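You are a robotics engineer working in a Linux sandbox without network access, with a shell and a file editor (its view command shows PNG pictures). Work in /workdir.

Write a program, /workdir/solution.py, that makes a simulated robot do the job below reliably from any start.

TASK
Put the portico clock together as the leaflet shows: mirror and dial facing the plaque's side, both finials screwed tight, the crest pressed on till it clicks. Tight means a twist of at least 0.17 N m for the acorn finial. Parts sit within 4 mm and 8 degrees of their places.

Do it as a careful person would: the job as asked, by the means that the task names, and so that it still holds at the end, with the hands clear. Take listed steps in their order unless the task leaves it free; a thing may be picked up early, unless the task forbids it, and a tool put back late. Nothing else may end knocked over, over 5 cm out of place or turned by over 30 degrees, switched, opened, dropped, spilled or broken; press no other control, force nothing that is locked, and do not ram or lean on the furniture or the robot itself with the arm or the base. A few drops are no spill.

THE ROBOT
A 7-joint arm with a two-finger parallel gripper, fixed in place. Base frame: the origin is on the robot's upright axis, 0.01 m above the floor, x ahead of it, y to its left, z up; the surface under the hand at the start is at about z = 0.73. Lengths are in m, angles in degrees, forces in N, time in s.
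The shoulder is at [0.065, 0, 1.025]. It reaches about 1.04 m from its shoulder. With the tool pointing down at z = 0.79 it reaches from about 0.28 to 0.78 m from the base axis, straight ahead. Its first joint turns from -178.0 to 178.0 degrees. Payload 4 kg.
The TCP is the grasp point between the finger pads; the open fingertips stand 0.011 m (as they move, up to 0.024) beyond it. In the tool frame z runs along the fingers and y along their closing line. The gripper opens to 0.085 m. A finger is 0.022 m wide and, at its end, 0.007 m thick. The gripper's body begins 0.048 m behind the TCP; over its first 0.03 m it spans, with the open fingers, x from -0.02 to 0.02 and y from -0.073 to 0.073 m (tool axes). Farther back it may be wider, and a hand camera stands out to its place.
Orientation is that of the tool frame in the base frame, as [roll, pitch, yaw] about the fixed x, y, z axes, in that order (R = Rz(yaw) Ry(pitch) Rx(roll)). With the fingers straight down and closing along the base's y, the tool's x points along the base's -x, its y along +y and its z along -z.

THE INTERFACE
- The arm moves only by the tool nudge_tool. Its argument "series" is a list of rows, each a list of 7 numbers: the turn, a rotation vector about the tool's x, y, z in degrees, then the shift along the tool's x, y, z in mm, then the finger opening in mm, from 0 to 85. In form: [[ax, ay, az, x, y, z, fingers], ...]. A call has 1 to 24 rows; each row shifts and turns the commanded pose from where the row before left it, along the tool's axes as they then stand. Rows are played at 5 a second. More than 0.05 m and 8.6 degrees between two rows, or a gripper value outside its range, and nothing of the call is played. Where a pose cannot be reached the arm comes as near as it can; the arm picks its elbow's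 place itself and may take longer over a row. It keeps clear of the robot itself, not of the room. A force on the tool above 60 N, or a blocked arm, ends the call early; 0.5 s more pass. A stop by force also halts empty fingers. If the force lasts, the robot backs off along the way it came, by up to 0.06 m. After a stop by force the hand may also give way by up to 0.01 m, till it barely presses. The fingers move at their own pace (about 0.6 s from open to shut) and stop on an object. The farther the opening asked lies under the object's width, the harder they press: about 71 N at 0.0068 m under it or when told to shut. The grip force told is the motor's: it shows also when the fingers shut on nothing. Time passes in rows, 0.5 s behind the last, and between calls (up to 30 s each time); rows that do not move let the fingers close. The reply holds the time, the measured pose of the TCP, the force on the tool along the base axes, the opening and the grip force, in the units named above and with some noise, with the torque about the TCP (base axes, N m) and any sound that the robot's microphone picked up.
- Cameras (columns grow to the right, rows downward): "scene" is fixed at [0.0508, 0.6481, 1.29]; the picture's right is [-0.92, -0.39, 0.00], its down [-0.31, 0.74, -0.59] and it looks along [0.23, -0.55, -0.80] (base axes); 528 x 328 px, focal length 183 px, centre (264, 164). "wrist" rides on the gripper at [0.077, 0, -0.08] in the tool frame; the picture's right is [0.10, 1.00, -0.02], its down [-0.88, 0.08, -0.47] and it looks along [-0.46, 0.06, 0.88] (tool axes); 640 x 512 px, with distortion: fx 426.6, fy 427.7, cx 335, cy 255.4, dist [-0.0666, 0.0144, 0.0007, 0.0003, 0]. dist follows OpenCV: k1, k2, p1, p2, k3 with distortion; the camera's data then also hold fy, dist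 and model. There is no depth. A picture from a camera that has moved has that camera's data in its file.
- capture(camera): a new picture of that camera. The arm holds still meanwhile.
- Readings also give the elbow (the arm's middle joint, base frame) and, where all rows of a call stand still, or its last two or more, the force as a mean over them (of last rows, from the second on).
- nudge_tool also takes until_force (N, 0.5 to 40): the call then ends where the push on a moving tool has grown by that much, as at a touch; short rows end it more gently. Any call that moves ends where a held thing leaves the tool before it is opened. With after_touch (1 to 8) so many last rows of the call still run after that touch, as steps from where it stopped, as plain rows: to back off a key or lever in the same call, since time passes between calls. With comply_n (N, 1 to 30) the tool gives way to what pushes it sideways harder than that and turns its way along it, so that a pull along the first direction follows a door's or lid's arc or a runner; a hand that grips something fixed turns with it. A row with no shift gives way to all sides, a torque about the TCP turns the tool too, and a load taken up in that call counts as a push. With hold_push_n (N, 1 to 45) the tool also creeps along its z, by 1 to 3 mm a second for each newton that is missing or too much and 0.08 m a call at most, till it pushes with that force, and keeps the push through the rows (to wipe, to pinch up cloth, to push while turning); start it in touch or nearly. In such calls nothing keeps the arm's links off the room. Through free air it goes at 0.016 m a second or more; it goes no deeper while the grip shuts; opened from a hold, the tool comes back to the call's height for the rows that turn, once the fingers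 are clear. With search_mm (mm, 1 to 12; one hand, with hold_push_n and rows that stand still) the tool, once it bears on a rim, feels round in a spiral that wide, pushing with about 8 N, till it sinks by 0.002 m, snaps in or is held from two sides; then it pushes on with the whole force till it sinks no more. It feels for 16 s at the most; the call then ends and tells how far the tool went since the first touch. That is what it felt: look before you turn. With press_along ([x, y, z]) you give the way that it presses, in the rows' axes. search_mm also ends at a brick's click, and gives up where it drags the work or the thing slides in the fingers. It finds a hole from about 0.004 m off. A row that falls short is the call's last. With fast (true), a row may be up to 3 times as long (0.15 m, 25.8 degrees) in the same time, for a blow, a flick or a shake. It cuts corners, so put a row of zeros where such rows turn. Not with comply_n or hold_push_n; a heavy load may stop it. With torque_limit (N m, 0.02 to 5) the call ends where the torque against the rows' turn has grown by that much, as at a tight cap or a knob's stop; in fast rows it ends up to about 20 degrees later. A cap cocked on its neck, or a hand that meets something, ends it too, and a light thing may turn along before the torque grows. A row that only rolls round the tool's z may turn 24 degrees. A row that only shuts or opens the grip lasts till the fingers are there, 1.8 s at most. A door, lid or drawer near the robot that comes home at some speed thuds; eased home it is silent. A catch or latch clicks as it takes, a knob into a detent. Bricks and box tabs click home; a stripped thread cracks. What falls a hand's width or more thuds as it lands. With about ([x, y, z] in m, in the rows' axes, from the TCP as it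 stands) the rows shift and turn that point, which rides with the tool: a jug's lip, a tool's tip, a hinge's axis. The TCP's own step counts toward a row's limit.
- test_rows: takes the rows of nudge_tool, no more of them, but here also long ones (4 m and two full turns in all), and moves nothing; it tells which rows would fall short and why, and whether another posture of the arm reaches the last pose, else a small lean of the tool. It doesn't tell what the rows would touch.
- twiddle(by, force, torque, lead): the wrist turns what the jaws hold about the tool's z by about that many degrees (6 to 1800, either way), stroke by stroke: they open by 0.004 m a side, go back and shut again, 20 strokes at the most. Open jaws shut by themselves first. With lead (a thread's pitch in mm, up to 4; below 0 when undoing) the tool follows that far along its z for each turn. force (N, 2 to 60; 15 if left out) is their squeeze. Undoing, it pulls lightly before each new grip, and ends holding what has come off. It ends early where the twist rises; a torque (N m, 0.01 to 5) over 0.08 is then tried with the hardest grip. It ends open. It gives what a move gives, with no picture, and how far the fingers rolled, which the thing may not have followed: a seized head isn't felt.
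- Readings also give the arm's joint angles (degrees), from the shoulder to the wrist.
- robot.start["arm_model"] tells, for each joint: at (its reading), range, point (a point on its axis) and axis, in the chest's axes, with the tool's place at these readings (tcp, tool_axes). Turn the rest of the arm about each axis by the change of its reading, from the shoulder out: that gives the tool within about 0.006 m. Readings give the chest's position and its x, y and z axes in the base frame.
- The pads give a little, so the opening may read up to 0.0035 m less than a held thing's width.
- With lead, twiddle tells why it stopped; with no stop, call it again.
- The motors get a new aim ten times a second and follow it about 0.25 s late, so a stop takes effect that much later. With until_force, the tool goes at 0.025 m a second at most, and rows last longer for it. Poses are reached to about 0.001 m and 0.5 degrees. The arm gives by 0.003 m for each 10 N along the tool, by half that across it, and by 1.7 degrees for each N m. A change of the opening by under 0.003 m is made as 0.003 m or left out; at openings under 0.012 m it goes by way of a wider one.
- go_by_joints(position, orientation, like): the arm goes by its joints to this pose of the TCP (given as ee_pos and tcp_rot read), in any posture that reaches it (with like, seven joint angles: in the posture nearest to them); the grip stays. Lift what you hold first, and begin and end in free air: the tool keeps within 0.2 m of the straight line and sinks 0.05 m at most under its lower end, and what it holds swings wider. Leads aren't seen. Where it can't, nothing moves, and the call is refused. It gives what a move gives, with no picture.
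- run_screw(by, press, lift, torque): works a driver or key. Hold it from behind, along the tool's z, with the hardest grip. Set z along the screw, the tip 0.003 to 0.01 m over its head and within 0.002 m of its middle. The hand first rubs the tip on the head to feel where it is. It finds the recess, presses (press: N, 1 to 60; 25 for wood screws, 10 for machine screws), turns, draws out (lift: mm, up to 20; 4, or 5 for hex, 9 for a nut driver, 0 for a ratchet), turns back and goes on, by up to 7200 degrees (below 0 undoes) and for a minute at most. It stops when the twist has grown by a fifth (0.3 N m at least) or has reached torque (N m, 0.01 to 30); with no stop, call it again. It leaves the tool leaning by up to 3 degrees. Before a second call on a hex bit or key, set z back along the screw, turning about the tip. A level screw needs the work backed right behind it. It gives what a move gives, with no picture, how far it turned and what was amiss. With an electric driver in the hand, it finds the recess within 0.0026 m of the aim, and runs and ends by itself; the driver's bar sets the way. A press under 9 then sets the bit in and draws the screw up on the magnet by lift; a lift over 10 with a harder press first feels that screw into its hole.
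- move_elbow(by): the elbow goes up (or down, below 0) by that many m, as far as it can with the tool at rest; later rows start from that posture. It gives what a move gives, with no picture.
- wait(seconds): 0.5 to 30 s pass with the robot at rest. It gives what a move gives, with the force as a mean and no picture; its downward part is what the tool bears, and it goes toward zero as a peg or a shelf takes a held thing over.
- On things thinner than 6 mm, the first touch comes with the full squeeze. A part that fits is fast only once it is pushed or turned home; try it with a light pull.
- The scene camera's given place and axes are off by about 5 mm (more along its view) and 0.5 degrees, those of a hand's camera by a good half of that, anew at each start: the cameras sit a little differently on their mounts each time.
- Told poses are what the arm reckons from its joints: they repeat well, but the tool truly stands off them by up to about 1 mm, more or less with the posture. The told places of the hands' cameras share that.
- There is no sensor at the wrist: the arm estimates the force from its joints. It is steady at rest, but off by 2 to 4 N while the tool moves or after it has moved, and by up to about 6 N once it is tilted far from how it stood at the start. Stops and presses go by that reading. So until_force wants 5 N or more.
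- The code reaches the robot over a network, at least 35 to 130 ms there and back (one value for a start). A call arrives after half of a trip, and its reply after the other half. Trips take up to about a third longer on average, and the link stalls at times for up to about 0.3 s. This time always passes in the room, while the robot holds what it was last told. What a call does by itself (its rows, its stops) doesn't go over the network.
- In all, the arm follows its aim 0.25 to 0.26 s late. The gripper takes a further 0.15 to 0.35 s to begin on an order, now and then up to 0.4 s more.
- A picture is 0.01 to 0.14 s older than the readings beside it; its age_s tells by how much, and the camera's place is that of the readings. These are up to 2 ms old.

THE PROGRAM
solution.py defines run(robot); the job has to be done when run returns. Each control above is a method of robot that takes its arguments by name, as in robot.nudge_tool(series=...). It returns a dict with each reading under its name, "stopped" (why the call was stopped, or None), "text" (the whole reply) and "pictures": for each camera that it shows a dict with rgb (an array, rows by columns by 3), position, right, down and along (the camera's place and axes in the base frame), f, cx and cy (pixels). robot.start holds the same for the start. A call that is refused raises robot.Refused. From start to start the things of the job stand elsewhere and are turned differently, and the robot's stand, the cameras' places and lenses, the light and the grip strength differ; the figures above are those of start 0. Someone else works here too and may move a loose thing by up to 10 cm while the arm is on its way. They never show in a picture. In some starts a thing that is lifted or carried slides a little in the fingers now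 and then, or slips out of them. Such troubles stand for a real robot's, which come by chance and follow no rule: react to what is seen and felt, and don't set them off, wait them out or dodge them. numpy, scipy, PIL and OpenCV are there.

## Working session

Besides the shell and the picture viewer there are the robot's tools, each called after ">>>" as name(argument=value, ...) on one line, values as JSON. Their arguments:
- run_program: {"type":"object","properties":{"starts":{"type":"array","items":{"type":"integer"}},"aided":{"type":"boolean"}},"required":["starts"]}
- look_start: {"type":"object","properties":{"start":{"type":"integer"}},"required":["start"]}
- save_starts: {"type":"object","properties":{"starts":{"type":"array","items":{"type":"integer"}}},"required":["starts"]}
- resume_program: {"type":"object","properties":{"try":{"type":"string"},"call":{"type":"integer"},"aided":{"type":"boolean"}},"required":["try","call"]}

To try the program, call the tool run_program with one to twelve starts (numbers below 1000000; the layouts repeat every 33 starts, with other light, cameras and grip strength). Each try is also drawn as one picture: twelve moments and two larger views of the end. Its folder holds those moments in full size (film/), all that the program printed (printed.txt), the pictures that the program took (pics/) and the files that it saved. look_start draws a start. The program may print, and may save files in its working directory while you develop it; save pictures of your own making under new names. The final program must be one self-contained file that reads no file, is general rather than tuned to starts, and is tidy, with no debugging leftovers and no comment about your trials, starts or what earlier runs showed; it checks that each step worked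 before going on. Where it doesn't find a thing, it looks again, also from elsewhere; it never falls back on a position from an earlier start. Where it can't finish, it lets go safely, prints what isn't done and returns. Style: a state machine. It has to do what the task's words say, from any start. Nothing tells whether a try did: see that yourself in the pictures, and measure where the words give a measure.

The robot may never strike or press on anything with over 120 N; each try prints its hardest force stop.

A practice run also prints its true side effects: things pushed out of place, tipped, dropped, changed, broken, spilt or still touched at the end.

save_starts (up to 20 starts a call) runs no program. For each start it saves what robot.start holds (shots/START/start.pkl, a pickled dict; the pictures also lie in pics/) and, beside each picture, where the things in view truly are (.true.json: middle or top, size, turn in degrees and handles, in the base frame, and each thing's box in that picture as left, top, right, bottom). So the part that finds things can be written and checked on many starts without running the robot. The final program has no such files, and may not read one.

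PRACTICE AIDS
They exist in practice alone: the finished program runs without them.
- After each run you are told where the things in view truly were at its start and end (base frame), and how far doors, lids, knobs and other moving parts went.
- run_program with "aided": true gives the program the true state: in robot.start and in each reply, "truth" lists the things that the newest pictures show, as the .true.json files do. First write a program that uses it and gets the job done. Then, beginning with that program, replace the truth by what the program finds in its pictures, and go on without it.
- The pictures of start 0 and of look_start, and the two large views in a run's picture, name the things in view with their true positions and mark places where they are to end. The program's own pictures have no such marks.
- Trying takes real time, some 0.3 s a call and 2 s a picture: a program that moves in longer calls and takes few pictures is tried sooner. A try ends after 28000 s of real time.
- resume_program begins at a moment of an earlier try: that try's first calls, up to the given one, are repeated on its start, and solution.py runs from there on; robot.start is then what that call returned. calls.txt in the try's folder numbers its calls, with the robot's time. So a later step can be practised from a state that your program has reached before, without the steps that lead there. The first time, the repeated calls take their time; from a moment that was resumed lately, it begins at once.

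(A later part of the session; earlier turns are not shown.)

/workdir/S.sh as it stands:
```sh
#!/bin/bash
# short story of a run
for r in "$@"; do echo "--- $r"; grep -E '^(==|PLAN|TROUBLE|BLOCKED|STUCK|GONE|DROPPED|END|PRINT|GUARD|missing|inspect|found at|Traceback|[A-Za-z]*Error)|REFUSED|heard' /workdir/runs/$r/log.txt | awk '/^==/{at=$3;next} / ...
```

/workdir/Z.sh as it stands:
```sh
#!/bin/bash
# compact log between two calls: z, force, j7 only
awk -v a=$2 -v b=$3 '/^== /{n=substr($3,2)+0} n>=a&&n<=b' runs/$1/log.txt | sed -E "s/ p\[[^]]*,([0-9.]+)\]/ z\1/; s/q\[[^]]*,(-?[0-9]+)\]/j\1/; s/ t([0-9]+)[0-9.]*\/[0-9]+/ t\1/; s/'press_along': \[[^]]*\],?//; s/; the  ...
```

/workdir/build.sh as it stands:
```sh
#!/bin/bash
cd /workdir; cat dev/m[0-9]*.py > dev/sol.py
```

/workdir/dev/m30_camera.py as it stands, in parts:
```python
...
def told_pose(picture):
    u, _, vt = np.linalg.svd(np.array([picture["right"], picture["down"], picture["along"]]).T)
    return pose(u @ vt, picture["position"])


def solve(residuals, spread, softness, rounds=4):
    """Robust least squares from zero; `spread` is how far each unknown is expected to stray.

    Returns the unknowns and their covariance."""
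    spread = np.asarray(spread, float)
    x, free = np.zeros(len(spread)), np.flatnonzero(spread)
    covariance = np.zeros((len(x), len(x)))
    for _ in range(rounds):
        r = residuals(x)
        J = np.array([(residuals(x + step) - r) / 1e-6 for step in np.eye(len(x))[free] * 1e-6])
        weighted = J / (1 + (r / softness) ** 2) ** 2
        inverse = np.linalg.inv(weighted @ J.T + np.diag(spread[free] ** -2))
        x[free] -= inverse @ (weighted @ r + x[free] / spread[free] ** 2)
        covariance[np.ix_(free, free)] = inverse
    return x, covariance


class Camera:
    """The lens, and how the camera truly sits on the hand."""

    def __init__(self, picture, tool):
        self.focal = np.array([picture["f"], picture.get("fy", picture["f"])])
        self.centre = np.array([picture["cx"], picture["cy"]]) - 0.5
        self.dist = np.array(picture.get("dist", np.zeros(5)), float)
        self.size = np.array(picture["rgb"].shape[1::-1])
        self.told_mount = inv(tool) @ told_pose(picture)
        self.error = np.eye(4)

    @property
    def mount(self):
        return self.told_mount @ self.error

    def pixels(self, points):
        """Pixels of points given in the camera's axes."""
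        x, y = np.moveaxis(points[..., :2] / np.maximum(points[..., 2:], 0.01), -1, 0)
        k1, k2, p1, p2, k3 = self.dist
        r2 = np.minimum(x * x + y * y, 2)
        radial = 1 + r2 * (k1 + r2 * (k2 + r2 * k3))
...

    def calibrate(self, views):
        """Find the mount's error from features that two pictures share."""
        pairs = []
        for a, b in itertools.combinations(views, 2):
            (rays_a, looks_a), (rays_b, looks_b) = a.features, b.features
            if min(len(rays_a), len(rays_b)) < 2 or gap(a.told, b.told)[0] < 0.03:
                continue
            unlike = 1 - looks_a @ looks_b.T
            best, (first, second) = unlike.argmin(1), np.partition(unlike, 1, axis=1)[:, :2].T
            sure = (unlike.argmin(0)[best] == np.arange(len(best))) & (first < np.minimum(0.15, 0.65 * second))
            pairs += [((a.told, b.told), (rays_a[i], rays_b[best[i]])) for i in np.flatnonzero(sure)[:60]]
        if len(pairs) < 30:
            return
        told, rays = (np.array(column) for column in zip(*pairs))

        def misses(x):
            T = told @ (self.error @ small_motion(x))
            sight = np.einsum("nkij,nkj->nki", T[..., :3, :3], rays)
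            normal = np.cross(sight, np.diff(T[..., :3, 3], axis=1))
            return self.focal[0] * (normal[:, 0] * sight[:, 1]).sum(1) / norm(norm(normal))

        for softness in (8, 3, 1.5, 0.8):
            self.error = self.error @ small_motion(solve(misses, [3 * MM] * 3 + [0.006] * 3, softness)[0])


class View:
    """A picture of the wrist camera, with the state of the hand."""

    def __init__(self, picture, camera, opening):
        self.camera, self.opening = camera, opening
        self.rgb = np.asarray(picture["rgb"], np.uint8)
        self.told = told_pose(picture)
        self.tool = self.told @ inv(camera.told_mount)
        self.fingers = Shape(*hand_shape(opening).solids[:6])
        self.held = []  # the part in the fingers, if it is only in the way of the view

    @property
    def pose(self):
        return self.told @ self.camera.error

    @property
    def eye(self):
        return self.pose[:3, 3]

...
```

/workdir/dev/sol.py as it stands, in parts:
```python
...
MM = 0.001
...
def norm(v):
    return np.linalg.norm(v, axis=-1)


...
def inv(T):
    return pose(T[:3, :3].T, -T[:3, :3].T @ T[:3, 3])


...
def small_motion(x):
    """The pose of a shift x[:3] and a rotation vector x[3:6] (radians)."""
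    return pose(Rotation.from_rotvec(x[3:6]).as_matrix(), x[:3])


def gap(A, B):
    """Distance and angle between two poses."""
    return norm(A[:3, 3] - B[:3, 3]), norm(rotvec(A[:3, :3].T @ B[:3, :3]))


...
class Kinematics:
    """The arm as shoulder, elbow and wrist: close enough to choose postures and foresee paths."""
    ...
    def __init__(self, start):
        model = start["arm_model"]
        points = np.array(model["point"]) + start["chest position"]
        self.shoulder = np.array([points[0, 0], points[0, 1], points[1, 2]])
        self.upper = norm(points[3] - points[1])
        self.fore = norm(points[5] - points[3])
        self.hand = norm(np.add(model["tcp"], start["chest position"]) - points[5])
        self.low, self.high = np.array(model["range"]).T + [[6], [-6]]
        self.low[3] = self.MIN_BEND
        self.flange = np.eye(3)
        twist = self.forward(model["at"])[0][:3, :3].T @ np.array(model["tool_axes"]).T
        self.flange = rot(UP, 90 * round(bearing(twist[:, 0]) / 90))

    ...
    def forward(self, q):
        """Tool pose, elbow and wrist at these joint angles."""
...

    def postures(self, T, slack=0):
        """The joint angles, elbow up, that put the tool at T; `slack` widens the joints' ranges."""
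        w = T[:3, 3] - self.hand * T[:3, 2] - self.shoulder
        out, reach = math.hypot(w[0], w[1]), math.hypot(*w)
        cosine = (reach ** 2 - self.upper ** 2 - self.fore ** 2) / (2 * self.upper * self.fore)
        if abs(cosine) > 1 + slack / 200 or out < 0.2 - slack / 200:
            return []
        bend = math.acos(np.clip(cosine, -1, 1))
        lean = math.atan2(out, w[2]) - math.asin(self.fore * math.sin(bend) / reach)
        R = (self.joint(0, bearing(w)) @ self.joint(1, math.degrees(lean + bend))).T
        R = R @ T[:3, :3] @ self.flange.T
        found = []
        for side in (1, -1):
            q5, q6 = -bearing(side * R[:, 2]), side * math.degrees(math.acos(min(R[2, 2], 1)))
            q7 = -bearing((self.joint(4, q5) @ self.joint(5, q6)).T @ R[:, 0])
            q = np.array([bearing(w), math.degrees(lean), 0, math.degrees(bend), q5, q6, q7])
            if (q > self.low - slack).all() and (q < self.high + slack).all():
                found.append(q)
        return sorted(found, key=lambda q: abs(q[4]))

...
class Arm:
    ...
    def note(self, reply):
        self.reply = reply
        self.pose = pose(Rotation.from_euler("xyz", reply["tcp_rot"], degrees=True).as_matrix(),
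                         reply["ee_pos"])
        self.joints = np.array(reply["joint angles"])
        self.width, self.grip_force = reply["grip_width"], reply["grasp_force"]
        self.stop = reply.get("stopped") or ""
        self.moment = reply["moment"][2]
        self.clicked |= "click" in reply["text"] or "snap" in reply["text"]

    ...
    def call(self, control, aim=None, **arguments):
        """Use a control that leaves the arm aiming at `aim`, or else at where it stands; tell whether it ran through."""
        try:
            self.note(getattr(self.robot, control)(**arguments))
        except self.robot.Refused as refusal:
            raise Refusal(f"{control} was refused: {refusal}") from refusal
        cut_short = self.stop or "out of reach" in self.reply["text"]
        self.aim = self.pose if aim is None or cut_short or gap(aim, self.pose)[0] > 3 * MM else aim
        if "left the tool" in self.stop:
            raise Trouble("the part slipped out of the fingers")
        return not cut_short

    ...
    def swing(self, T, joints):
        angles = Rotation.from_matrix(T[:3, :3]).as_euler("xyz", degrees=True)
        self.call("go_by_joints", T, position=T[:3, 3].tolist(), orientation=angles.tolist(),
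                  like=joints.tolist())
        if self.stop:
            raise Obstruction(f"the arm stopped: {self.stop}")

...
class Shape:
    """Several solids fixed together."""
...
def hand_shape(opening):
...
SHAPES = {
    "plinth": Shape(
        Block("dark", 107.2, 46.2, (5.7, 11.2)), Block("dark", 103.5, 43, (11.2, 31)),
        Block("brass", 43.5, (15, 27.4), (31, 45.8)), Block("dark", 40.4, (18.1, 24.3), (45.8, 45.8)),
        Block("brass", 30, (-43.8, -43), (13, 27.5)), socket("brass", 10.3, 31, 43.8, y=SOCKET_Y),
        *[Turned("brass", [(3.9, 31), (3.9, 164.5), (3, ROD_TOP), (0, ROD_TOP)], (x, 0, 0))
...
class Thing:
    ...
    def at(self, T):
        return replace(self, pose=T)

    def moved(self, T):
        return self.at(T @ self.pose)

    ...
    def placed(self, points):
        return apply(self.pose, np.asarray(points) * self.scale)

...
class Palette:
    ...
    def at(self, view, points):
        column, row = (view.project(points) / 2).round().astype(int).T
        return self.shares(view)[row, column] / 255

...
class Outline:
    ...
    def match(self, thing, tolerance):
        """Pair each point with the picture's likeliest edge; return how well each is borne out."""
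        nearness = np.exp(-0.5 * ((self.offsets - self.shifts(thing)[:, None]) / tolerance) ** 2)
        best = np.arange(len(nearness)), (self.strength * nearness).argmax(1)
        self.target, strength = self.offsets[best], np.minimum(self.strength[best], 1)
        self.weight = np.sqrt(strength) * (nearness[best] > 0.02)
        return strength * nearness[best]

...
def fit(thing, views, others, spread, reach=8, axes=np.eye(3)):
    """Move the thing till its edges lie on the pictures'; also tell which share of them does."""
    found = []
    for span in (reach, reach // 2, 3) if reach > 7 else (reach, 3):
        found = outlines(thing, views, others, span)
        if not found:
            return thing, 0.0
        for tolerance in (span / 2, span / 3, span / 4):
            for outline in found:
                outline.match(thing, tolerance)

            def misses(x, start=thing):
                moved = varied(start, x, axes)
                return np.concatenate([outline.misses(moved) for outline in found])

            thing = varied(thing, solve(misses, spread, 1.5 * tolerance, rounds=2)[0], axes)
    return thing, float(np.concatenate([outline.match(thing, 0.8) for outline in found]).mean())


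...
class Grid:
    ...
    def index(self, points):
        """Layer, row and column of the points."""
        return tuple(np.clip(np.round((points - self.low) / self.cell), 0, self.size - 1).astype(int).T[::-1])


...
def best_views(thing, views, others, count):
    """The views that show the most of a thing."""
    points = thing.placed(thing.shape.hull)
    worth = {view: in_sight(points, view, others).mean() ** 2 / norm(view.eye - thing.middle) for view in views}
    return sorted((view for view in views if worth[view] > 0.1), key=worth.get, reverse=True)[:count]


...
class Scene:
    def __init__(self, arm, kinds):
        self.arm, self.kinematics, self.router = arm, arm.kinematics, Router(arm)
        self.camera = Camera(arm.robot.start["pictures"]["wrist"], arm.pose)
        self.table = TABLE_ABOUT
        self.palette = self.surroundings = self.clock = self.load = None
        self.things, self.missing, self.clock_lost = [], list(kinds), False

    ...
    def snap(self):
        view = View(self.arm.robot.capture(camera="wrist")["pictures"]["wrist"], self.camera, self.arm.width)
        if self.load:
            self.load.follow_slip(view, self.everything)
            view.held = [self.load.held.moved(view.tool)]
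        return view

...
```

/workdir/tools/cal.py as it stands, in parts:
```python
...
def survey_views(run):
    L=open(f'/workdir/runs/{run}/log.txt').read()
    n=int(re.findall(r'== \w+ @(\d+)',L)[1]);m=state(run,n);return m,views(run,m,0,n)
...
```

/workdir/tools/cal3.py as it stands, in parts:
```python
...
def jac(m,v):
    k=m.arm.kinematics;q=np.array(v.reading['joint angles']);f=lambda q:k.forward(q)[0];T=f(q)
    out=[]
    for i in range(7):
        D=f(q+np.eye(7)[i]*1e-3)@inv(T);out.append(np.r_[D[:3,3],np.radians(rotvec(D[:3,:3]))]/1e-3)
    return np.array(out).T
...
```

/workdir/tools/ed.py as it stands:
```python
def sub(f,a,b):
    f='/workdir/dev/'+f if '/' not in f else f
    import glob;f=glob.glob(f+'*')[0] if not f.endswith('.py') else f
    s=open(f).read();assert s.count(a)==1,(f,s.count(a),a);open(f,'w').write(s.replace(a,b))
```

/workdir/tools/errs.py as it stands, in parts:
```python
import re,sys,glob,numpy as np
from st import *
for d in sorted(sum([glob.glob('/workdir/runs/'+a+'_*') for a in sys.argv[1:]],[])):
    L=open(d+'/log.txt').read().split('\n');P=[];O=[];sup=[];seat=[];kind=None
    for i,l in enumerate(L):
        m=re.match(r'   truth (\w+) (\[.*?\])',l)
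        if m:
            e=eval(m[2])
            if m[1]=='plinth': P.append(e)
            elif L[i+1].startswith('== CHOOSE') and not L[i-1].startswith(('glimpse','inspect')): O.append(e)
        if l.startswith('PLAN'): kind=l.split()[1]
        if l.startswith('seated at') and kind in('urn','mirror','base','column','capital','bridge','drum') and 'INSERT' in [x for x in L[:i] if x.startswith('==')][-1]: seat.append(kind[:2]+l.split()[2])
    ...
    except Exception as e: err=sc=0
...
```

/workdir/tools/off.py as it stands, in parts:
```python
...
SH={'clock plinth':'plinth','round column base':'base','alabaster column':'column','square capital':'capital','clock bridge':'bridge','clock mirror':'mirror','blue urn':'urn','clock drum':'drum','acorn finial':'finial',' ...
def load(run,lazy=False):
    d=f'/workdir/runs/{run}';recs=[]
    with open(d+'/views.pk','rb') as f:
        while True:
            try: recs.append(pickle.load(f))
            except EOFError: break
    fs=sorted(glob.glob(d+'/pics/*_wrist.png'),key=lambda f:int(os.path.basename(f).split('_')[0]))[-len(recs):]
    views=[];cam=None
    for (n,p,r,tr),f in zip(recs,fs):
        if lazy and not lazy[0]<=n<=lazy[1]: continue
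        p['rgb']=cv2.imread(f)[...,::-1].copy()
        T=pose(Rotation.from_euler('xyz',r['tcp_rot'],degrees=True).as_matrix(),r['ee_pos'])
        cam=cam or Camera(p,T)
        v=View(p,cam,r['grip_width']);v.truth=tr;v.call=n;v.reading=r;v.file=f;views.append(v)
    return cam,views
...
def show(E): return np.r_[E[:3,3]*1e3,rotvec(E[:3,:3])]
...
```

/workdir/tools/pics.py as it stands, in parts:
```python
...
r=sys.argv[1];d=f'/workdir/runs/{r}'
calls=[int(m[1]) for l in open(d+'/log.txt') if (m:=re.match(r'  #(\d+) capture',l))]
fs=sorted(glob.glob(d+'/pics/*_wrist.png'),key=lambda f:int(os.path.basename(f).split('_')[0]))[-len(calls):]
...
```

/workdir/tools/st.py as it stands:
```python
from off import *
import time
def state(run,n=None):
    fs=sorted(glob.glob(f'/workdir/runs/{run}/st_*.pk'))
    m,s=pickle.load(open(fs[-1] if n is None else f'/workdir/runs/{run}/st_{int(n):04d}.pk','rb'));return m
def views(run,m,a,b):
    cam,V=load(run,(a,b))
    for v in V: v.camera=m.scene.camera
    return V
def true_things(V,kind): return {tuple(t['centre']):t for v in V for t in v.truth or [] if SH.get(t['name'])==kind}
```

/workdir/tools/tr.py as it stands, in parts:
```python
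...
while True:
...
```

```bash
cd /workdir/tools && python - <<'E'
from ed import sub
sub('m10','''        self.flange = np.eye(3)
''','''        self.flange = np.eye(3)
        self.offsets = np.zeros(7)  # how far the joints truly stand from their readings
''')
sub('m10','''    def postures(self''','''    def flaw(self, q):
        """The small motion from the tool's told pose to its true one."""
        return self.forward(q + self.offsets)[0] @ inv(self.forward(q)[0])

    def postures(self''')
sub('m12','''        self.pose = pose(Rotation.from_euler("xyz", reply["tcp_rot"], degrees=True).as_matrix(),
                         reply["ee_pos"])
        self.joints = np.array(reply["joint angles"])
''','''        self.joints = np.array(reply["joint angles"])
        self.flaw = self.kinematics.flaw(self.joints)
        self.pose = self.flaw @ pose(Rotation.from_euler("xyz", reply["tcp_rot"], degrees=True).as_matrix(),
                                     reply["ee_pos"])
''')
sub('m12','''        try:
            self.note(getattr''','''        told_aim = None if aim is None else inv(self.flaw) @ aim
        try:
            self.note(getattr''')
sub('m12','''        self.aim = self.pose if aim is None or cut_short or gap(aim, self.pose)[0] > 3 * MM else aim
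''','''        aim = self.pose if aim is None or cut_short else self.flaw @ told_aim
        self.aim = self.pose if gap(aim, self.pose)[0] > 3 * MM else aim
''')
sub('m12','''        angles = Rotation.from_matrix(T[:3, :3]).as_euler("xyz", degrees=True)
        self.call("go_by_joints", T, position=T[:3, 3].tolist(),''','''        told = inv(self.flaw) @ T
        angles = Rotation.from_matrix(told[:3, :3]).as_euler("xyz", degrees=True)
        self.call("go_by_joints", T, position=told[:3, 3].tolist(),''')
sub('m30','''    def __init__(self, picture, tool):
''','''    def __init__(self, picture, tool, kinematics):
        self.kinematics = kinematics
''')
s=open('/workdir/dev/m30_camera.py').read()
a=s.index('    def calibrate');b=s.index('    @property\n    def eye')
s=s[:a]+'''    def calibrate(self, views):
        """Find the mount's error and the joints' offsets from features that two pictures share."""
        pairs = []
        for (m, a), (n, b) in itertools.combinations(enumerate(views), 2):
            (rays_a, looks_a), (rays_b, looks_b) = a.features, b.features
            if min(len(rays_a), len(rays_b)) < 2 or norm(a.eye - b.eye) < 0.03:
                continue
            unlike = 1 - looks_a @ looks_b.T
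            best, (first, second) = unlike.argmin(1), np.partition(unlike, 1, axis=1)[:, :2].T
            sure = (unlike.argmin(0)[best] == np.arange(len(best))) & (first < np.minimum(0.15, 0.65 * second))
            pairs += [((m, n), (rays_a[i], rays_b[best[i]])) for i in np.flatnonzero(sure)[:60]]
        if len(pairs) < 30:
            return
        numbers, rays = (np.array(column) for column in zip(*pairs))

        def misses(x):
            self.error, self.kinematics.offsets = small_motion(x), np.degrees(x[6:])
            for view in views:
                view.place()
            T = np.array([view.pose for view in views])[numbers]
            sight = np.einsum("nkij,nkj->nki", T[..., :3, :3], rays)
            normal = np.cross(sight, np.diff(T[..., :3, 3], axis=1))
            return self.focal[0] * (normal[:, 0] * sight[:, 1]).sum(1) / norm(norm(normal))

        x = np.zeros(13)
        for softness in (8, 3, 1.5, 0.8):
            x = solve(misses, [3 * MM] * 3 + [0.006] * 3 + [0.0012 * (softness < 8)] * 7, softness, start=x)
        misses(x)


class View:
    """A picture of the wrist camera, with the state of the hand."""

    def __init__(self, picture, camera, joints, opening):
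        self.camera, self.joints = camera, joints
        self.rgb = np.asarray(picture["rgb"], np.uint8)
        self.told_tool = told_pose(picture) @ inv(camera.told_mount)
        self.fingers = Shape(*hand_shape(opening).solids[:6])
        self.held = []  # the part in the fingers, if it is only in the way of the view
        self.place()

    def place(self):
        """Work out where the tool and the camera truly stood."""
        self.tool = self.camera.kinematics.flaw(self.joints) @ self.told_tool
        self.pose = self.tool @ self.camera.mount

'''+s[b:]
a=s.index('def solve');b=s.index('class Camera')
s=s[:a]+'''def solve(residuals, spread, softness, rounds=4, start=0):
    """Robust least squares; `spread` is how far each unknown is expected to stray from zero."""
    spread = np.asarray(spread, float)
    x, free = start + np.zeros(len(spread)), np.flatnonzero(spread)
    for _ in range(rounds):
        r = residuals(x)
        J = np.array([(residuals(x + step) - r) / 1e-6 for step in np.eye(len(x))[free] * 1e-6])
        weighted = J / (1 + (r / softness) ** 2) ** 2
        x[free] -= np.linalg.solve(weighted @ J.T + np.diag(spread[free] ** -2),
                                   weighted @ r + x[free] / spread[free] ** 2)
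    return x


'''+s[b:]
open('/workdir/dev/m30_camera.py','w').write(s)
sub('m34','rounds=2)[0], axes)','rounds=2), axes)')
sub('m60','["wrist"], arm.pose)','["wrist"], arm.pose, arm.kinematics)')
sub('m60','''        view = View(self.arm.robot.capture(camera="wrist")["pictures"]["wrist"], self.camera, self.arm.width)
''','''        picture = self.arm.robot.capture(camera="wrist")["pictures"]["wrist"]
        view = View(picture, self.camera, self.arm.joints, self.arm.width)
''')
sub('/workdir/tools/off.py','def load(run,lazy=False):','def load(run,lazy=False,cam=None):')
sub('/workdir/tools/off.py','views=[];cam=None','views=[]')
sub('/workdir/tools/off.py','''        cam=cam or Camera(p,T)
        v=View(p,cam,r['grip_width'])''','''        cam=cam or Camera(p,T,Kinematics(pickle.load(open('/workdir/shots/0/start.pkl','rb'))))
        v=View(p,cam,np.array(r['joint angles']),r['grip_width'])''')
sub('/workdir/tools/st.py',"'rb'));return m","""'rb'))
    k=m.arm.kinematics
    if not hasattr(k,'offsets'): k.offsets=np.zeros(7);m.scene.camera.kinematics=k;m.arm.flaw=np.eye(4)
    return m""")
sub('/workdir/tools/st.py','''    cam,V=load(run,(a,b))
    for v in V: v.camera=m.scene.camera
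    return V''','''    return load(run,(a,b),m.scene.camera)[1]''')
E
cd ..; grep -n "solve(\|\.opening" dev/m3*.py dev/m5*.py dev/m62*.py| grep -v "visit\." | cut -c1-150; ./build.sh; cat > tools/cal4.py <<'E'
from cal import *
def inspects(run):
    L=open(f'/workdir/runs/{run}/log.txt').read().split('\n');caps=[];out=[]
    for l in L:
        if l.startswith('=='): caps=[]
        m=re.match(r'  #(\d+) capture',l)
        if m: caps.append(int(m[1]))
        if l.startswith('clock 0'): out.append(caps);caps=[]
    return out
for run in sys.argv[1:]:
    m,V=survey_views(run);cam=m.scene.camera;ns=[int(f[-7:-3]) for f in sorted(glob.glob(f'/workdir/runs/{run}/st_*'))]
    groups=[g for g in inspects(run) if g][:14];G=[(views(run,m,g[0],g[-1]),state(run,[n for n in ns if n>=g[-1]][0]).scene) for g in groups if len(g)<5]
    for mode in 'old','new':
        if mode=='new': t=time.time();cam.calibrate(V);t=time.time()-t
        c=m.scene.clock;c,s=fit(c,V[18:]+best_views(c,V[:18],[],4),[],[5*MM]*3+[0,0,.05,.02]);E=[];S=[]
        for W,sc in G:
            for v in W:
                v.place()
                if sc.load: v.held=[sc.load.held.moved(v.tool)]
            k=replace(sc.clock,scale=c.scale);k=k.at(pose(k.pose[:3,:3],(*k.pose[:2,3],c.pose[2,3])))
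            k,su=fit(k,W,sc.things,[2*MM,2*MM,0,0,0,.03,0],12);tt=list(true_things(W,'plinth').values())
            if tt and su>.3: E.append((k.placed(SHAPES['plinth'].middle-[0,0,.00285])-tt[0]['centre'])*1e3);S.append(su)
        print(run[-3:],mode,show(cam.error).round(1),'sc',round(c.scale,3),'sup',round(s,2),np.mean(S).round(2),'mean',np.mean(E,0).round(1),'sd',np.std(E,0)[:2].round(1),cam.kinematics.offsets if mode=='new' else '')
E
cd tools; python cal4.py 024_start154 024_start147 021_start136 021_start135 024_start153 024_start145 021_start132 021_start143
```

```text
dev/m30_camera.py:9:def solve(residuals, spread, softness, rounds=4, start=0):
dev/m30_camera.py:17:        x[free] -= np.linalg.solve(weighted @ J.T + np.diag(spread[free] ** -2),
dev/m30_camera.py:80:            x = solve(misses, [3 * MM] * 3 + [0.006] * 3 + [0.0012 * (softness < 8)] * 7, softness, start=x)
dev/m34_fit.py:81:            thing = varied(thing, solve(misses, spread, 1.5 * tolerance, rounds=2), axes)
dev/m50_route.py:112:        T, opening = station[0], self.arm.opening
154 old [ 2.   0.6 -5.3  0.4  0.2 -0.2] sc 0.983 sup 0.56 0.46 mean [ 0.6  1.5 -2.2] sd [1.1 1.4] 
154 new [ 1.2  0.4 -5.8  0.3  0.2 -0.2] sc 0.973 sup 0.63 0.52 mean [-1.1  0.3  1.4] sd [0.7 0.4] [-0.   -0.07 -0.1   0.08  0.17  0.12  0.02]
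147 old [-0.3  1.5  5.6 -0.2  0.  -0.2] sc 0.919 sup 0.63 0.64 mean [-0.6 -0.5  1.5] sd [0.6 0.6] 
147 new [ 0.2  1.9  5.7 -0.1  0.  -0.1] sc 0.922 sup 0.68 0.64 mean [ 0.2 -1.   1.1] sd [0.3 0.4] [-0.   -0.03  0.17  0.03 -0.12 -0.05  0.  ]
136 old [-0.2  2.4  1.5 -0.1  0.2  0. ] sc 1.043 sup 0.68 0.55 mean [ 0.  -0.  -1.5] sd [0.6 1.1] 
136 new [-0.2  2.4  1.3 -0.1  0.2  0. ] sc 1.042 sup 0.68 0.56 mean [-0.1 -0.2 -0.9] sd [0.5 0.9] [ 0.   -0.   -0.   -0.03  0.03  0.06  0.  ]
135 old [ 1.7  0.9 -0.7 -0.2 -0.1 -0. ] sc 0.922 sup 0.68 0.63 mean [-0.7 -1.2  1.6] sd [0.3 0.5] 
135 new [ 1.6  0.8 -0.8 -0.2 -0.1 -0. ] sc 0.922 sup 0.69 0.64 mean [-0.7 -0.7  1.9] sd [0.3 0.5] [ 0.    0.02 -0.05 -0.08  0.03  0.04  0.  ]
153 old [ 0.4 -0.3 -1.3 -0.3 -0.   0.2] sc 0.957 sup 0.62 0.51 mean [-0.  -0.5  0.8] sd [0.6 0.5] 
153 new [ 0.7 -0.4 -0.3 -0.3 -0.1  0.2] sc 0.958 sup 0.67 0.56 mean [ 1.  -0.4  0.3] sd [0.5 0.3] [-0.    0.    0.05 -0.02  0.09 -0.07 -0.01]
145 old [ 0.7  1.7  5.3 -0.2  0.   0. ] sc 1.01 sup 0.66 0.62 mean [0.  0.9 1. ] sd [0.4 0.4] 
145 new [ 0.6  1.6  5.4 -0.3  0.   0.1] sc 1.01 sup 0.66 0.63 mean [0.  0.6 1.1] sd [0.4 0.4] [ 0.   -0.01  0.01  0.02  0.04  0.01  0.  ]
132 old [-0.3  1.7  5.5  0.3 -0.1 -0.1] sc 1.021 sup 0.57 0.49 mean [-0.4 -0.8  0.2] sd [0.4 0.4] 
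132 new [-0.2  1.9  4.8  0.3 -0.  -0.1] sc 1.022 sup 0.58 0.49 mean [-0.6 -0.5  0.7] sd [0.4 0.5] [ 0.    0.02 -0.02 -0.08 -0.02  0.08  0.  ]
143 old [ 0.8  1.9 -4.5  0.3  0.1 -0. ] sc 0.935 sup 0.68 0.61 mean [ 0.2 -0.1  0.6] sd [0.5 0.4] 
143 new [ 0.8  2.  -4.7  0.3  0.1 -0. ] sc 0.933 sup 0.68 0.61 mean [-0.6  0.4  1.3] sd [0.4 0.3] [-0.   -0.03 -0.11  0.04  0.05  0.04  0.  ]
```

```bash
cd /workdir; ./S.sh 024_start150 | cut -c1-150 | head -20; ./Z.sh 024_start150 135 205 150 | grep -v '^  #'; cd tools; python tr.py 024_start150 base,plinth 130 260
```

```text
--- 024_start150
  @0 missing [] holders 2
 urn mirror S4.9 S4.8 I0.81 base
  @123 DROPPED
 [#124 thud]
  @123 TROUBLE CARRY the part slipped out of the fingers
 base
  @163 TROUBLE PICK the base isnt where it was seen
 base
  @173 TROUBLE PICK the base isnt where it was seen
 base
  @180 TROUBLE PICK the base isnt where it was seen
 base
  @192 TROUBLE PICK the base isnt where it was seen
 base
  @200 TROUBLE PICK the base isnt where it was seen
  @205 missing [] holders 2
 base<None> base<base,160,> base<None>
  @267 missing [] holders 2
 base base<None>
== CHOOSE @140
PLAN base ('base', True, 0, 33, [5.2, 40.0, 40.0, 0.5, 1.9])
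== PICK @140
standoff [ 0.4 -0.  -0.4] 0.79
load planar [-0.4 -0.2 -0.3] 0.55
grip 32.9 32.6 33.8 [-0.6,-0.5,-0.0,-0.4,0.1,-0.1] 0.59
   truth base [0.5, 0.6, 0.4] tilt 0.2 0 yaw -24.6 138.0 
== LIFT @147
== CARRY @148
slip 0.0 0.63 | [-0.1,0.6,-0.1,0.0,0.0,0.0] 0.64 was 0.59
   truth base [-0.4, -0.3, 0.4] tilt 0.0 1 yaw -22.9 140.0 
clock 0.47 [-1.1,0.3,0.0,0.0,0.0,0.0]
   truth plinth [-0.2, 1.0, -0.2] tilt 0.0 0 yaw -67.8 -68.0 
== INSERT @150
entered -6.9 aside 0.5
seated at 1.4
== RELEASE @155
== CHECK @157
clock 0.56 [-0.3,0.2,0.0,0.0,0.0,0.1]
glimpse [-1.0,0.8,0.0,0.0,-0.0,18.2] 0.51
   truth base [-0.4, 1.3, -1.0] tilt 0.0 0 yaw -22.7 141.0 
== CHOOSE @158
PLAN base ('base', True, 6, 33, [9.4, 43.2, 45.0, 3.5, 2.8])
   truth base [-1.2, 0.0, 4.6] tilt 6.3 132 yaw -143.9 98.0 
== CHOOSE @163
PLAN base ('base', True, 6, 33, [7.1, 42.4, 40.0, 1.6, 2.7])
== PICK @163
standoff [-0.3 -0.  -0.8] 0.18
TROUBLE PICK the base isn't where it was seen
== RECOVER @167
== CHOOSE @168
PLAN base ('base', True, 6, 33, [7.1, 42.4, 40.0, 1.6, 2.7])
   truth base [-0.5, 0.1, 4.6] tilt 6.3 132 yaw -138.7 98.0 
== CHOOSE @173
PLAN base ('base', True, 6, 33, [8.1, 42.4, 40.0, 2.6, 2.7])
== PICK @173
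standoff [-0.1  0.1 -0.1] 0.16
TROUBLE PICK the base isn't where it was seen
== RECOVER @175
== CHOOSE @176
PLAN base ('base', True, 6, 33, [8.1, 42.4, 40.0, 2.6, 2.7])
   truth base [-0.9, -0.1, 4.6] tilt 6.3 132 yaw 44.9 98.0 
== CHOOSE @180
PLAN base ('base', True, 6, 33, [10.2, 56.6, 60.0, 2.8, 3.0])
== PICK @180
standoff [ 0.6 -0.5  0.2] 0.26
TROUBLE PICK the base isn't where it was seen
== RECOVER @185
== CHOOSE @186
PLAN base ('base', True, 6, 33, [10.2, 56.6, 60.0, 2.8, 3.0])
   truth base [-0.5, -0.2, 2.8] tilt 0.0 132 yaw 25.4 98.0 
== CHOOSE @192
PLAN base ('base', True, 0, 33, [7.6, 40.0, 40.0, 2.2, 2.7])
== PICK @192
standoff [ 0.5 -0.8  0.3] 0.17
TROUBLE PICK the base isn't where it was seen
== RECOVER @195
== CHOOSE @196
PLAN base ('base', True, 0, 33, [7.6, 40.0, 40.0, 2.2, 2.7])
   truth base [-0.4, 0.3, 2.8] tilt 0.0 132 yaw 26.4 98.0 
== CHOOSE @200
PLAN base ('base', True, 0, 33, [8.2, 40.0, 40.0, 2.8, 2.7])
== PICK @200
standoff [ 0.6 -1.   0.2] 0.16
TROUBLE PICK the base isn't where it was seen
== RECOVER @204
== SURVEY @205
clock 0.55 [1.7,-0.5,-0.0,0.0,0.0,-0.1]
missing [] holders 2
150 base [497, 341, 908, 140, 1]
158 base [497, 340, 770, 141, 0]
257 base [414, 355, 747, 124, 121]
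```

```bash
cd /workdir && cat dev/m36*.py
```

```text
# ------------------------------------------------------------------------------------------------
# Finding things
# ------------------------------------------------------------------------------------------------
# Large things are sought first; those in one group are easily taken for each other.
LOOK_ALIKES = (("plinth",), ("bridge",), ("drum",), ("mirror",), HOLDERS, ("column", "crest"), ("urn",),
               ("base", "capital", "finial"))
BOARD = 15 * MM
LEVELS = {"plinth": (-10 * MM, 0, 10 * MM), **dict.fromkeys(RESTS, (0, BOARD)), **dict.fromkeys(HOLDERS, (0,))}
DECKS = {"plinth": 31 * MM, "bridge": 13 * MM, "mirror holder": BOARD, "movement holder": BOARD, "bridge rest": 4.4 * MM}


class Grid:
    """A box of cells onto which half-size pictures are laid; rows run along y, columns along x."""

    def __init__(self, low, high, cell):
        self.low, self.cell = np.asarray(low, float), cell
        self.size = np.ceil((high - self.low) / cell).astype(int)

    def layers(self, views, images):
        """For each level of cells, what every picture shows there."""
        camera = views[0].camera
        lens = np.r_[np.c_[np.diag(camera.focal), camera.centre] / 2, [UP]]
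        images = [cv2.undistort(np.uint8(image), lens, camera.dist) for image in images]
        for layer in range(self.size[2]):
            level = pose(np.eye(3) * self.cell, self.low + layer * self.cell * UP)
            yield [cv2.warpPerspective(image, lens @ (inv(view.pose) @ level)[:3, [0, 1, 3]], tuple(self.size[:2]),
                                       flags=cv2.WARP_INVERSE_MAP | cv2.INTER_NEAREST)
                   for view, image in zip(views, images)]

    def area(self, points):
        """The cells of a level that lie among the points."""
        rim = cv2.convexHull(np.int32(np.round((points[:, :2] - self.low[:2]) / self.cell)))
        return cv2.fillConvexPoly(np.zeros(self.size[1::-1], np.uint8), rim, 1) > 0

    def index(self, points):
        """Layer, row and column of the points."""
        return tuple(np.clip(np.round((points - self.low) / self.cell), 0, self.size - 1).astype(int).T[::-1])


class Surroundings(Grid):
    """The table top, and the space that no picture shows to be empty."""

    def __init__(self, palette, views, table):
        super().__init__((-0.5, -0.6, table), np.array([1.3, 1.3, table + 0.31]), 10 * MM)
        self.palette = palette
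        patches, _ = ndimage.label(ndimage.binary_opening(self.showing("table", views), iterations=2))
        self.bare = patches == np.bincount(patches.ravel(), patches.ravel() > 0).argmax()
        self.top = self.centres(self.bare[None])
        self.extent = self.area(self.top) & ~ndimage.binary_dilation(self.showing("grass", views))
        self.tall = np.zeros((0, 3))
        self.see(views)

    def showing(self, channel, views):
        images = [self.palette.shares(view)[..., CHANNELS.index(channel)].copy() for view in views]
        return np.max(next(self.layers(views, images)), axis=0) > 200

    def centres(self, cells):
        return self.low + np.argwhere(cells)[:, ::-1] * self.cell

    def see(self, views):
        self.bare |= self.showing("table", views) & self.extent

    def under(self, things):
        cells = np.any([self.area(thing.placed(thing.shape.hull)) for thing in things] + [0 * self.bare], axis=0)
        return ndimage.binary_dilation(cells, iterations=2)

    def on_table(self, things):
        return [thing for thing in things if thing.kind not in HOLDERS and thing.bottom < self.low[2] + 8 * MM]

    def carve(self, views, things):
        """Map whatever else stands about: no picture shows the table through it."""
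        images = []
        for view in views:
            covered = ndimage.binary_dilation(view.covered_by(things)[::2, ::2], iterations=3)
            images.append(ndimage.grey_opening(np.where(covered, 255, self.palette.shares(view)[..., -1]), 3))
        solid = np.array([np.max(laid, axis=0) < 150 for laid in self.layers(views, images)])
        away = norm(self.centres(solid[:1] | True)[:, :2]).reshape(self.bare.shape)
        solid[0] = ndimage.binary_opening(solid[0] & (self.extent | (away > 0.85)) & (away < 1.15), np.ones((2, 2)))
        solid = np.logical_and.accumulate(solid)
        self.tall = self.centres(solid & ~ndimage.binary_erosion(np.r_[solid[:1], solid])[1:]) + self.cell / 2 * UP

    def clutter(self, things):
        """Points on all that covers the table and is none of the things."""
        unknown = ~self.bare & ~self.under(things)
        flat = ndimage.binary_opening(unknown & ndimage.binary_erosion(self.extent, iterations=2), np.ones((2, 2)))
        return np.r_[self.tall[unknown[self.index(self.tall)[1:]]], self.centres(flat[None]) + BOARD * UP]

    def floor(self, things):
        """For each cell, how far the table top reaches around it, bare or under things that can move."""
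        floor = ndimage.binary_closing(self.bare | (self.under(self.on_table(things)) & self.extent))
        return ndimage.distance_transform_edt(floor) * self.cell


class Volume(Grid):
    """For each cell, how well the pictures agree that it has each paint."""

    def __init__(self, palette, views, low, high, known):
        super().__init__(low, high, 4 * MM)
        mixing, images = np.array(list(LOOKS.values())).T, []
        screens = [part for thing in known for part in (thing, *thing.mounted) if part.kind not in DECKS]
        for view in views:
            image = np.uint8(np.dstack([palette.shares(view) @ mixing, 255 * ~view.finger_mask[::2, ::2]]))
            images.append(image * ~view.covered_by(screens)[::2, ::2, None])
        self.cells = np.zeros((len(LOOKS), *self.size[::-1]), np.uint8)
        for layer, laid in enumerate(self.layers(views, images)):
            sums = np.sum(laid, axis=0, dtype=np.float32)
            self.cells[:, layer] = np.moveaxis(sums[..., :-1] * (255 / (sums[..., -1:] + 60)), -1, 0)
        self.vacant = np.ones(self.size[::-1], bool)

    def claim(self, thing):
        for offset in itertools.product((-self.cell, 0, self.cell), repeat=3):
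            self.vacant[self.index(thing.cloud + offset - self.cell * UP)] = False

    @staticmethod
    def probes(thing):
        """Points within and around a thing, their paints and their weights; the first one is central."""
        points, normals, paints = thing.shape.skin
        random = np.random.default_rng(0)
        odds = (normals @ thing.pose[2, :3] + 0.5).clip(0) * (paints != "glass")
        areas = {paint: odds[paints == paint].sum() + 1 for paint in LOOKS}
        main = max(areas, key=areas.get)
        odds /= np.sqrt([areas[paint] for paint in paints])
        chosen = random.choice(len(points), 150, p=odds / odds.sum())
        chosen = chosen[np.argsort(norm(points[chosen] - points[chosen].mean(0)) + (paints[chosen] != main))]
        outer = thing.placed(points + 6 * MM * normals)[paints == main]
        outer = random.choice(outer[~thing.hides(outer - UP, thing.middle + 99 * UP)], 120)
        return (np.r_[thing.placed(points - MM * normals)[chosen], outer],
                [list(LOOKS).index(paint) for paint in [*paints[chosen], *[main] * 60, *["ground"] * 60]],
                np.repeat([1 / 150, -0.5 / 60, 0.3 / 60], [150, 60, 60]) / 255)

    def places(self, thing, level, region, count):
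        """The likeliest places of a thing that rests, tilted as it is, at a level within a region."""
        points, paints, weights = self.probes(thing)
        height = level + points[0, 2] - thing.bottom
        layer = self.index(height * UP)[0]
        painted = ndimage.uniform_filter(self.cells[paints[0], layer] * self.vacant[layer], int(thing.radius / 0.008))
        rows, columns = np.nonzero((painted > 60) & self.area(region))
        strides, found = np.cumprod([1, *self.size]), []
        turnless = thing.kind in ROUND and abs(thing.pose[2, 2]) > 0.99
        for turn in [0] if turnless else range(0, 360, 5 if thing.radius > 0.05 else 15):
            offsets = np.c_[np.round((points - points[0]) @ rot(UP, turn).T / self.cell), paints].astype(int) @ strides
            seeds = np.c_[columns, rows, 0 * rows + layer]
            for every, most in ((6, 60 * count), (1, 10 * count)):
                scores = self.cells.take((seeds @ strides[:3])[:, None] + offsets[::every], mode="clip") @ weights[::every]
                best = np.argsort(-scores)[:most]
                seeds, scores = seeds[best], scores[best]
            found += [(score, turn, (*spot[:2], height)) for score, spot in zip(scores, self.low + seeds * self.cell)]
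        places = {}
        for score, turn, spot in sorted(found, reverse=True):
            if score > 0.25 and len(places) < count and all(math.dist(spot, other) > 18 * MM for other in places):
                places[spot] = thing.at(pose(rot(UP, turn), spot) @ shifted(thing.pose, -points[0]))
        return list(places.values())


def overlap(a, b, share=0.12):
    """Whether two things reach well into each other, further than the mirror does into its slot."""
    apart = norm(a.middle - b.middle)
    if a.kind == b.kind and apart < 12 * MM:
        return True
    share += 0.15 * ({a.kind, b.kind} == {"mirror", "mirror holder"})
    return apart < a.radius + b.radius and max(
        np.mean(a.distance(b.core) < 0), np.mean(b.distance(a.core) < 0)) > share


def touch(a, b):
    return norm(a.middle - b.middle) < a.radius + b.radius and b.distance(a.cloud).min() < 3 * MM


def best_views(thing, views, others, count):
    """The views that show the most of a thing."""
    points = thing.placed(thing.shape.hull)
    worth = {view: in_sight(points, view, others).mean() ** 2 / norm(view.eye - thing.middle) for view in views}
    return sorted((view for view in views if worth[view] > 0.1), key=worth.get, reverse=True)[:count]


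class Finder:
    """Finds things in a set of views."""

    def __init__(self, palette, views, hints=()):
        self.palette, self.views, self.hints = palette, views, hints

    def likeness(self, thing, others):
        likeness, ground = self.palette.likeness(thing, best_views(thing, self.views, others, 3), others)
        return likeness - max(0, 1 - ground / 0.25)

    def refine(self, guess, others, reach=8):
        """Fit a thing as it rests, or leaning on another where that fits clearly better; add its merit."""
        views = best_views(guess, self.views, others, 4)
        growth, rise = 0.02 * (guess.kind not in RESTS), 5 * MM * (guess.kind == "plinth")
        thing, support = fit(guess, views, others, [5 * MM, 5 * MM, rise, 0, 0, 0.2, growth], reach)
        for up in RESTS.get(guess.kind, ()):
            if 3 < angle_between(up, guess.up) < 25:
                other = fit(thing.rested(up, thing.bottom), views, others, [5 * MM, 5 * MM, 0, 0, 0, 0.2, 0], reach)
                thing, support = max((thing, support), other, key=lambda fitted: fitted[1])
        rolls = guess.kind == "drum" and abs(guess.up[0]) > 0.5
        if rolls or guess.kind == "bridge" or (guess.kind in RESTS and any(touch(thing, other) for other in others)):
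            leaning, better = fit(thing, views, others, [5 * MM] * 3 + [0.2] * 3 + [0], reach)
            if better > support + 0.05 and (guess.kind == "bridge" or angle_between(leaning.pose[2, :3], thing.pose[2, :3]) > 6):
                thing, support = leaning, better - 0.05
        return thing, (support + self.likeness(thing, others)) / 2

    def candidates(self, kind, scale, volume, supports, known, count):
        """Fitted things of one kind, with their merits."""
        guesses = {hint: 0 for hint in self.hints if hint.kind == kind}
        shape = next((hint.shape for hint in guesses), None)
        for (rank, up), (level, region) in itertools.product(enumerate(RESTS.get(kind, [UP])), supports):
            for place in volume.places(Thing(kind, pose(turning(up, UP)), scale, shape), level, region, count + 2):
                for turn in (0,) if kind in (*ROUND, "capital", "bridge") and abs(up[2]) > 0.99 else (0, math.pi):
                    guesses[varied(place, [0, 0, 0, 0, 0, turn, 0])] = 0.07 * (rank > 0)
        ranks = {guess: self.likeness(guess, known) - rarity for guess, rarity in guesses.items()
                 if not any(overlap(guess, thing, 0.3) for thing in known)}
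        ranks = {guess: rank for guess, rank in ranks.items() if rank > 0.1}
        for _ in range(min(len(ranks), count + 4)):
            guess = max(ranks, key=ranks.get)
            ranks = {other: rank - 0.15 * (norm(other.middle - guess.middle) < 18 * MM)
                     for other, rank in ranks.items() if other is not guess}
            thing, merit = self.refine(guess, known, 16 if guess.radius > 0.05 else 8)
            strayed = min((gap(thing.pose, hint.pose)[0] for hint in self.hints if hint.kind == kind), default=0)
            yield thing, merit - guesses[guess] - 0.2 * min(strayed, 0.15) * (kind == "mirror")

    def find(self, kinds, scale, volume, table, region, known):
        """Things of these kinds (a kind may be named twice) on the table or on the known things."""
        kinds, things = list(kinds), list(known)
        for thing in things:
            volume.claim(thing)
        for group in LOOK_ALIKES:
            supports = [(table + level, region) for level in LEVELS.get(group[0], (0,))]
            if group[0] in RESTS:
                supports += [(deck.pose[2, 3] + DECKS[deck.kind] * deck.scale, deck.middle + (deck.cloud - deck.middle) * 1.2)
                             for thing in things for deck in (thing, *thing.mounted) if deck.kind in DECKS]
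            count = sum(kind in group for kind in kinds) + 1
            options = [option for kind in group if kind in kinds
                       for option in self.candidates(kind, scale, volume, supports, things, count)]
            for thing, merit in sorted(options, key=lambda option: -option[1]):
                TRACE.append((thing, merit, 0, 0))  #DEV
                if merit > 0.4 and thing.kind in kinds and not any(overlap(thing, other) for other in things):
                    kinds.remove(thing.kind)
                    things.append(thing)
                    volume.claim(thing)
        return things[len(known):]


TRACE = []  #DEV
```

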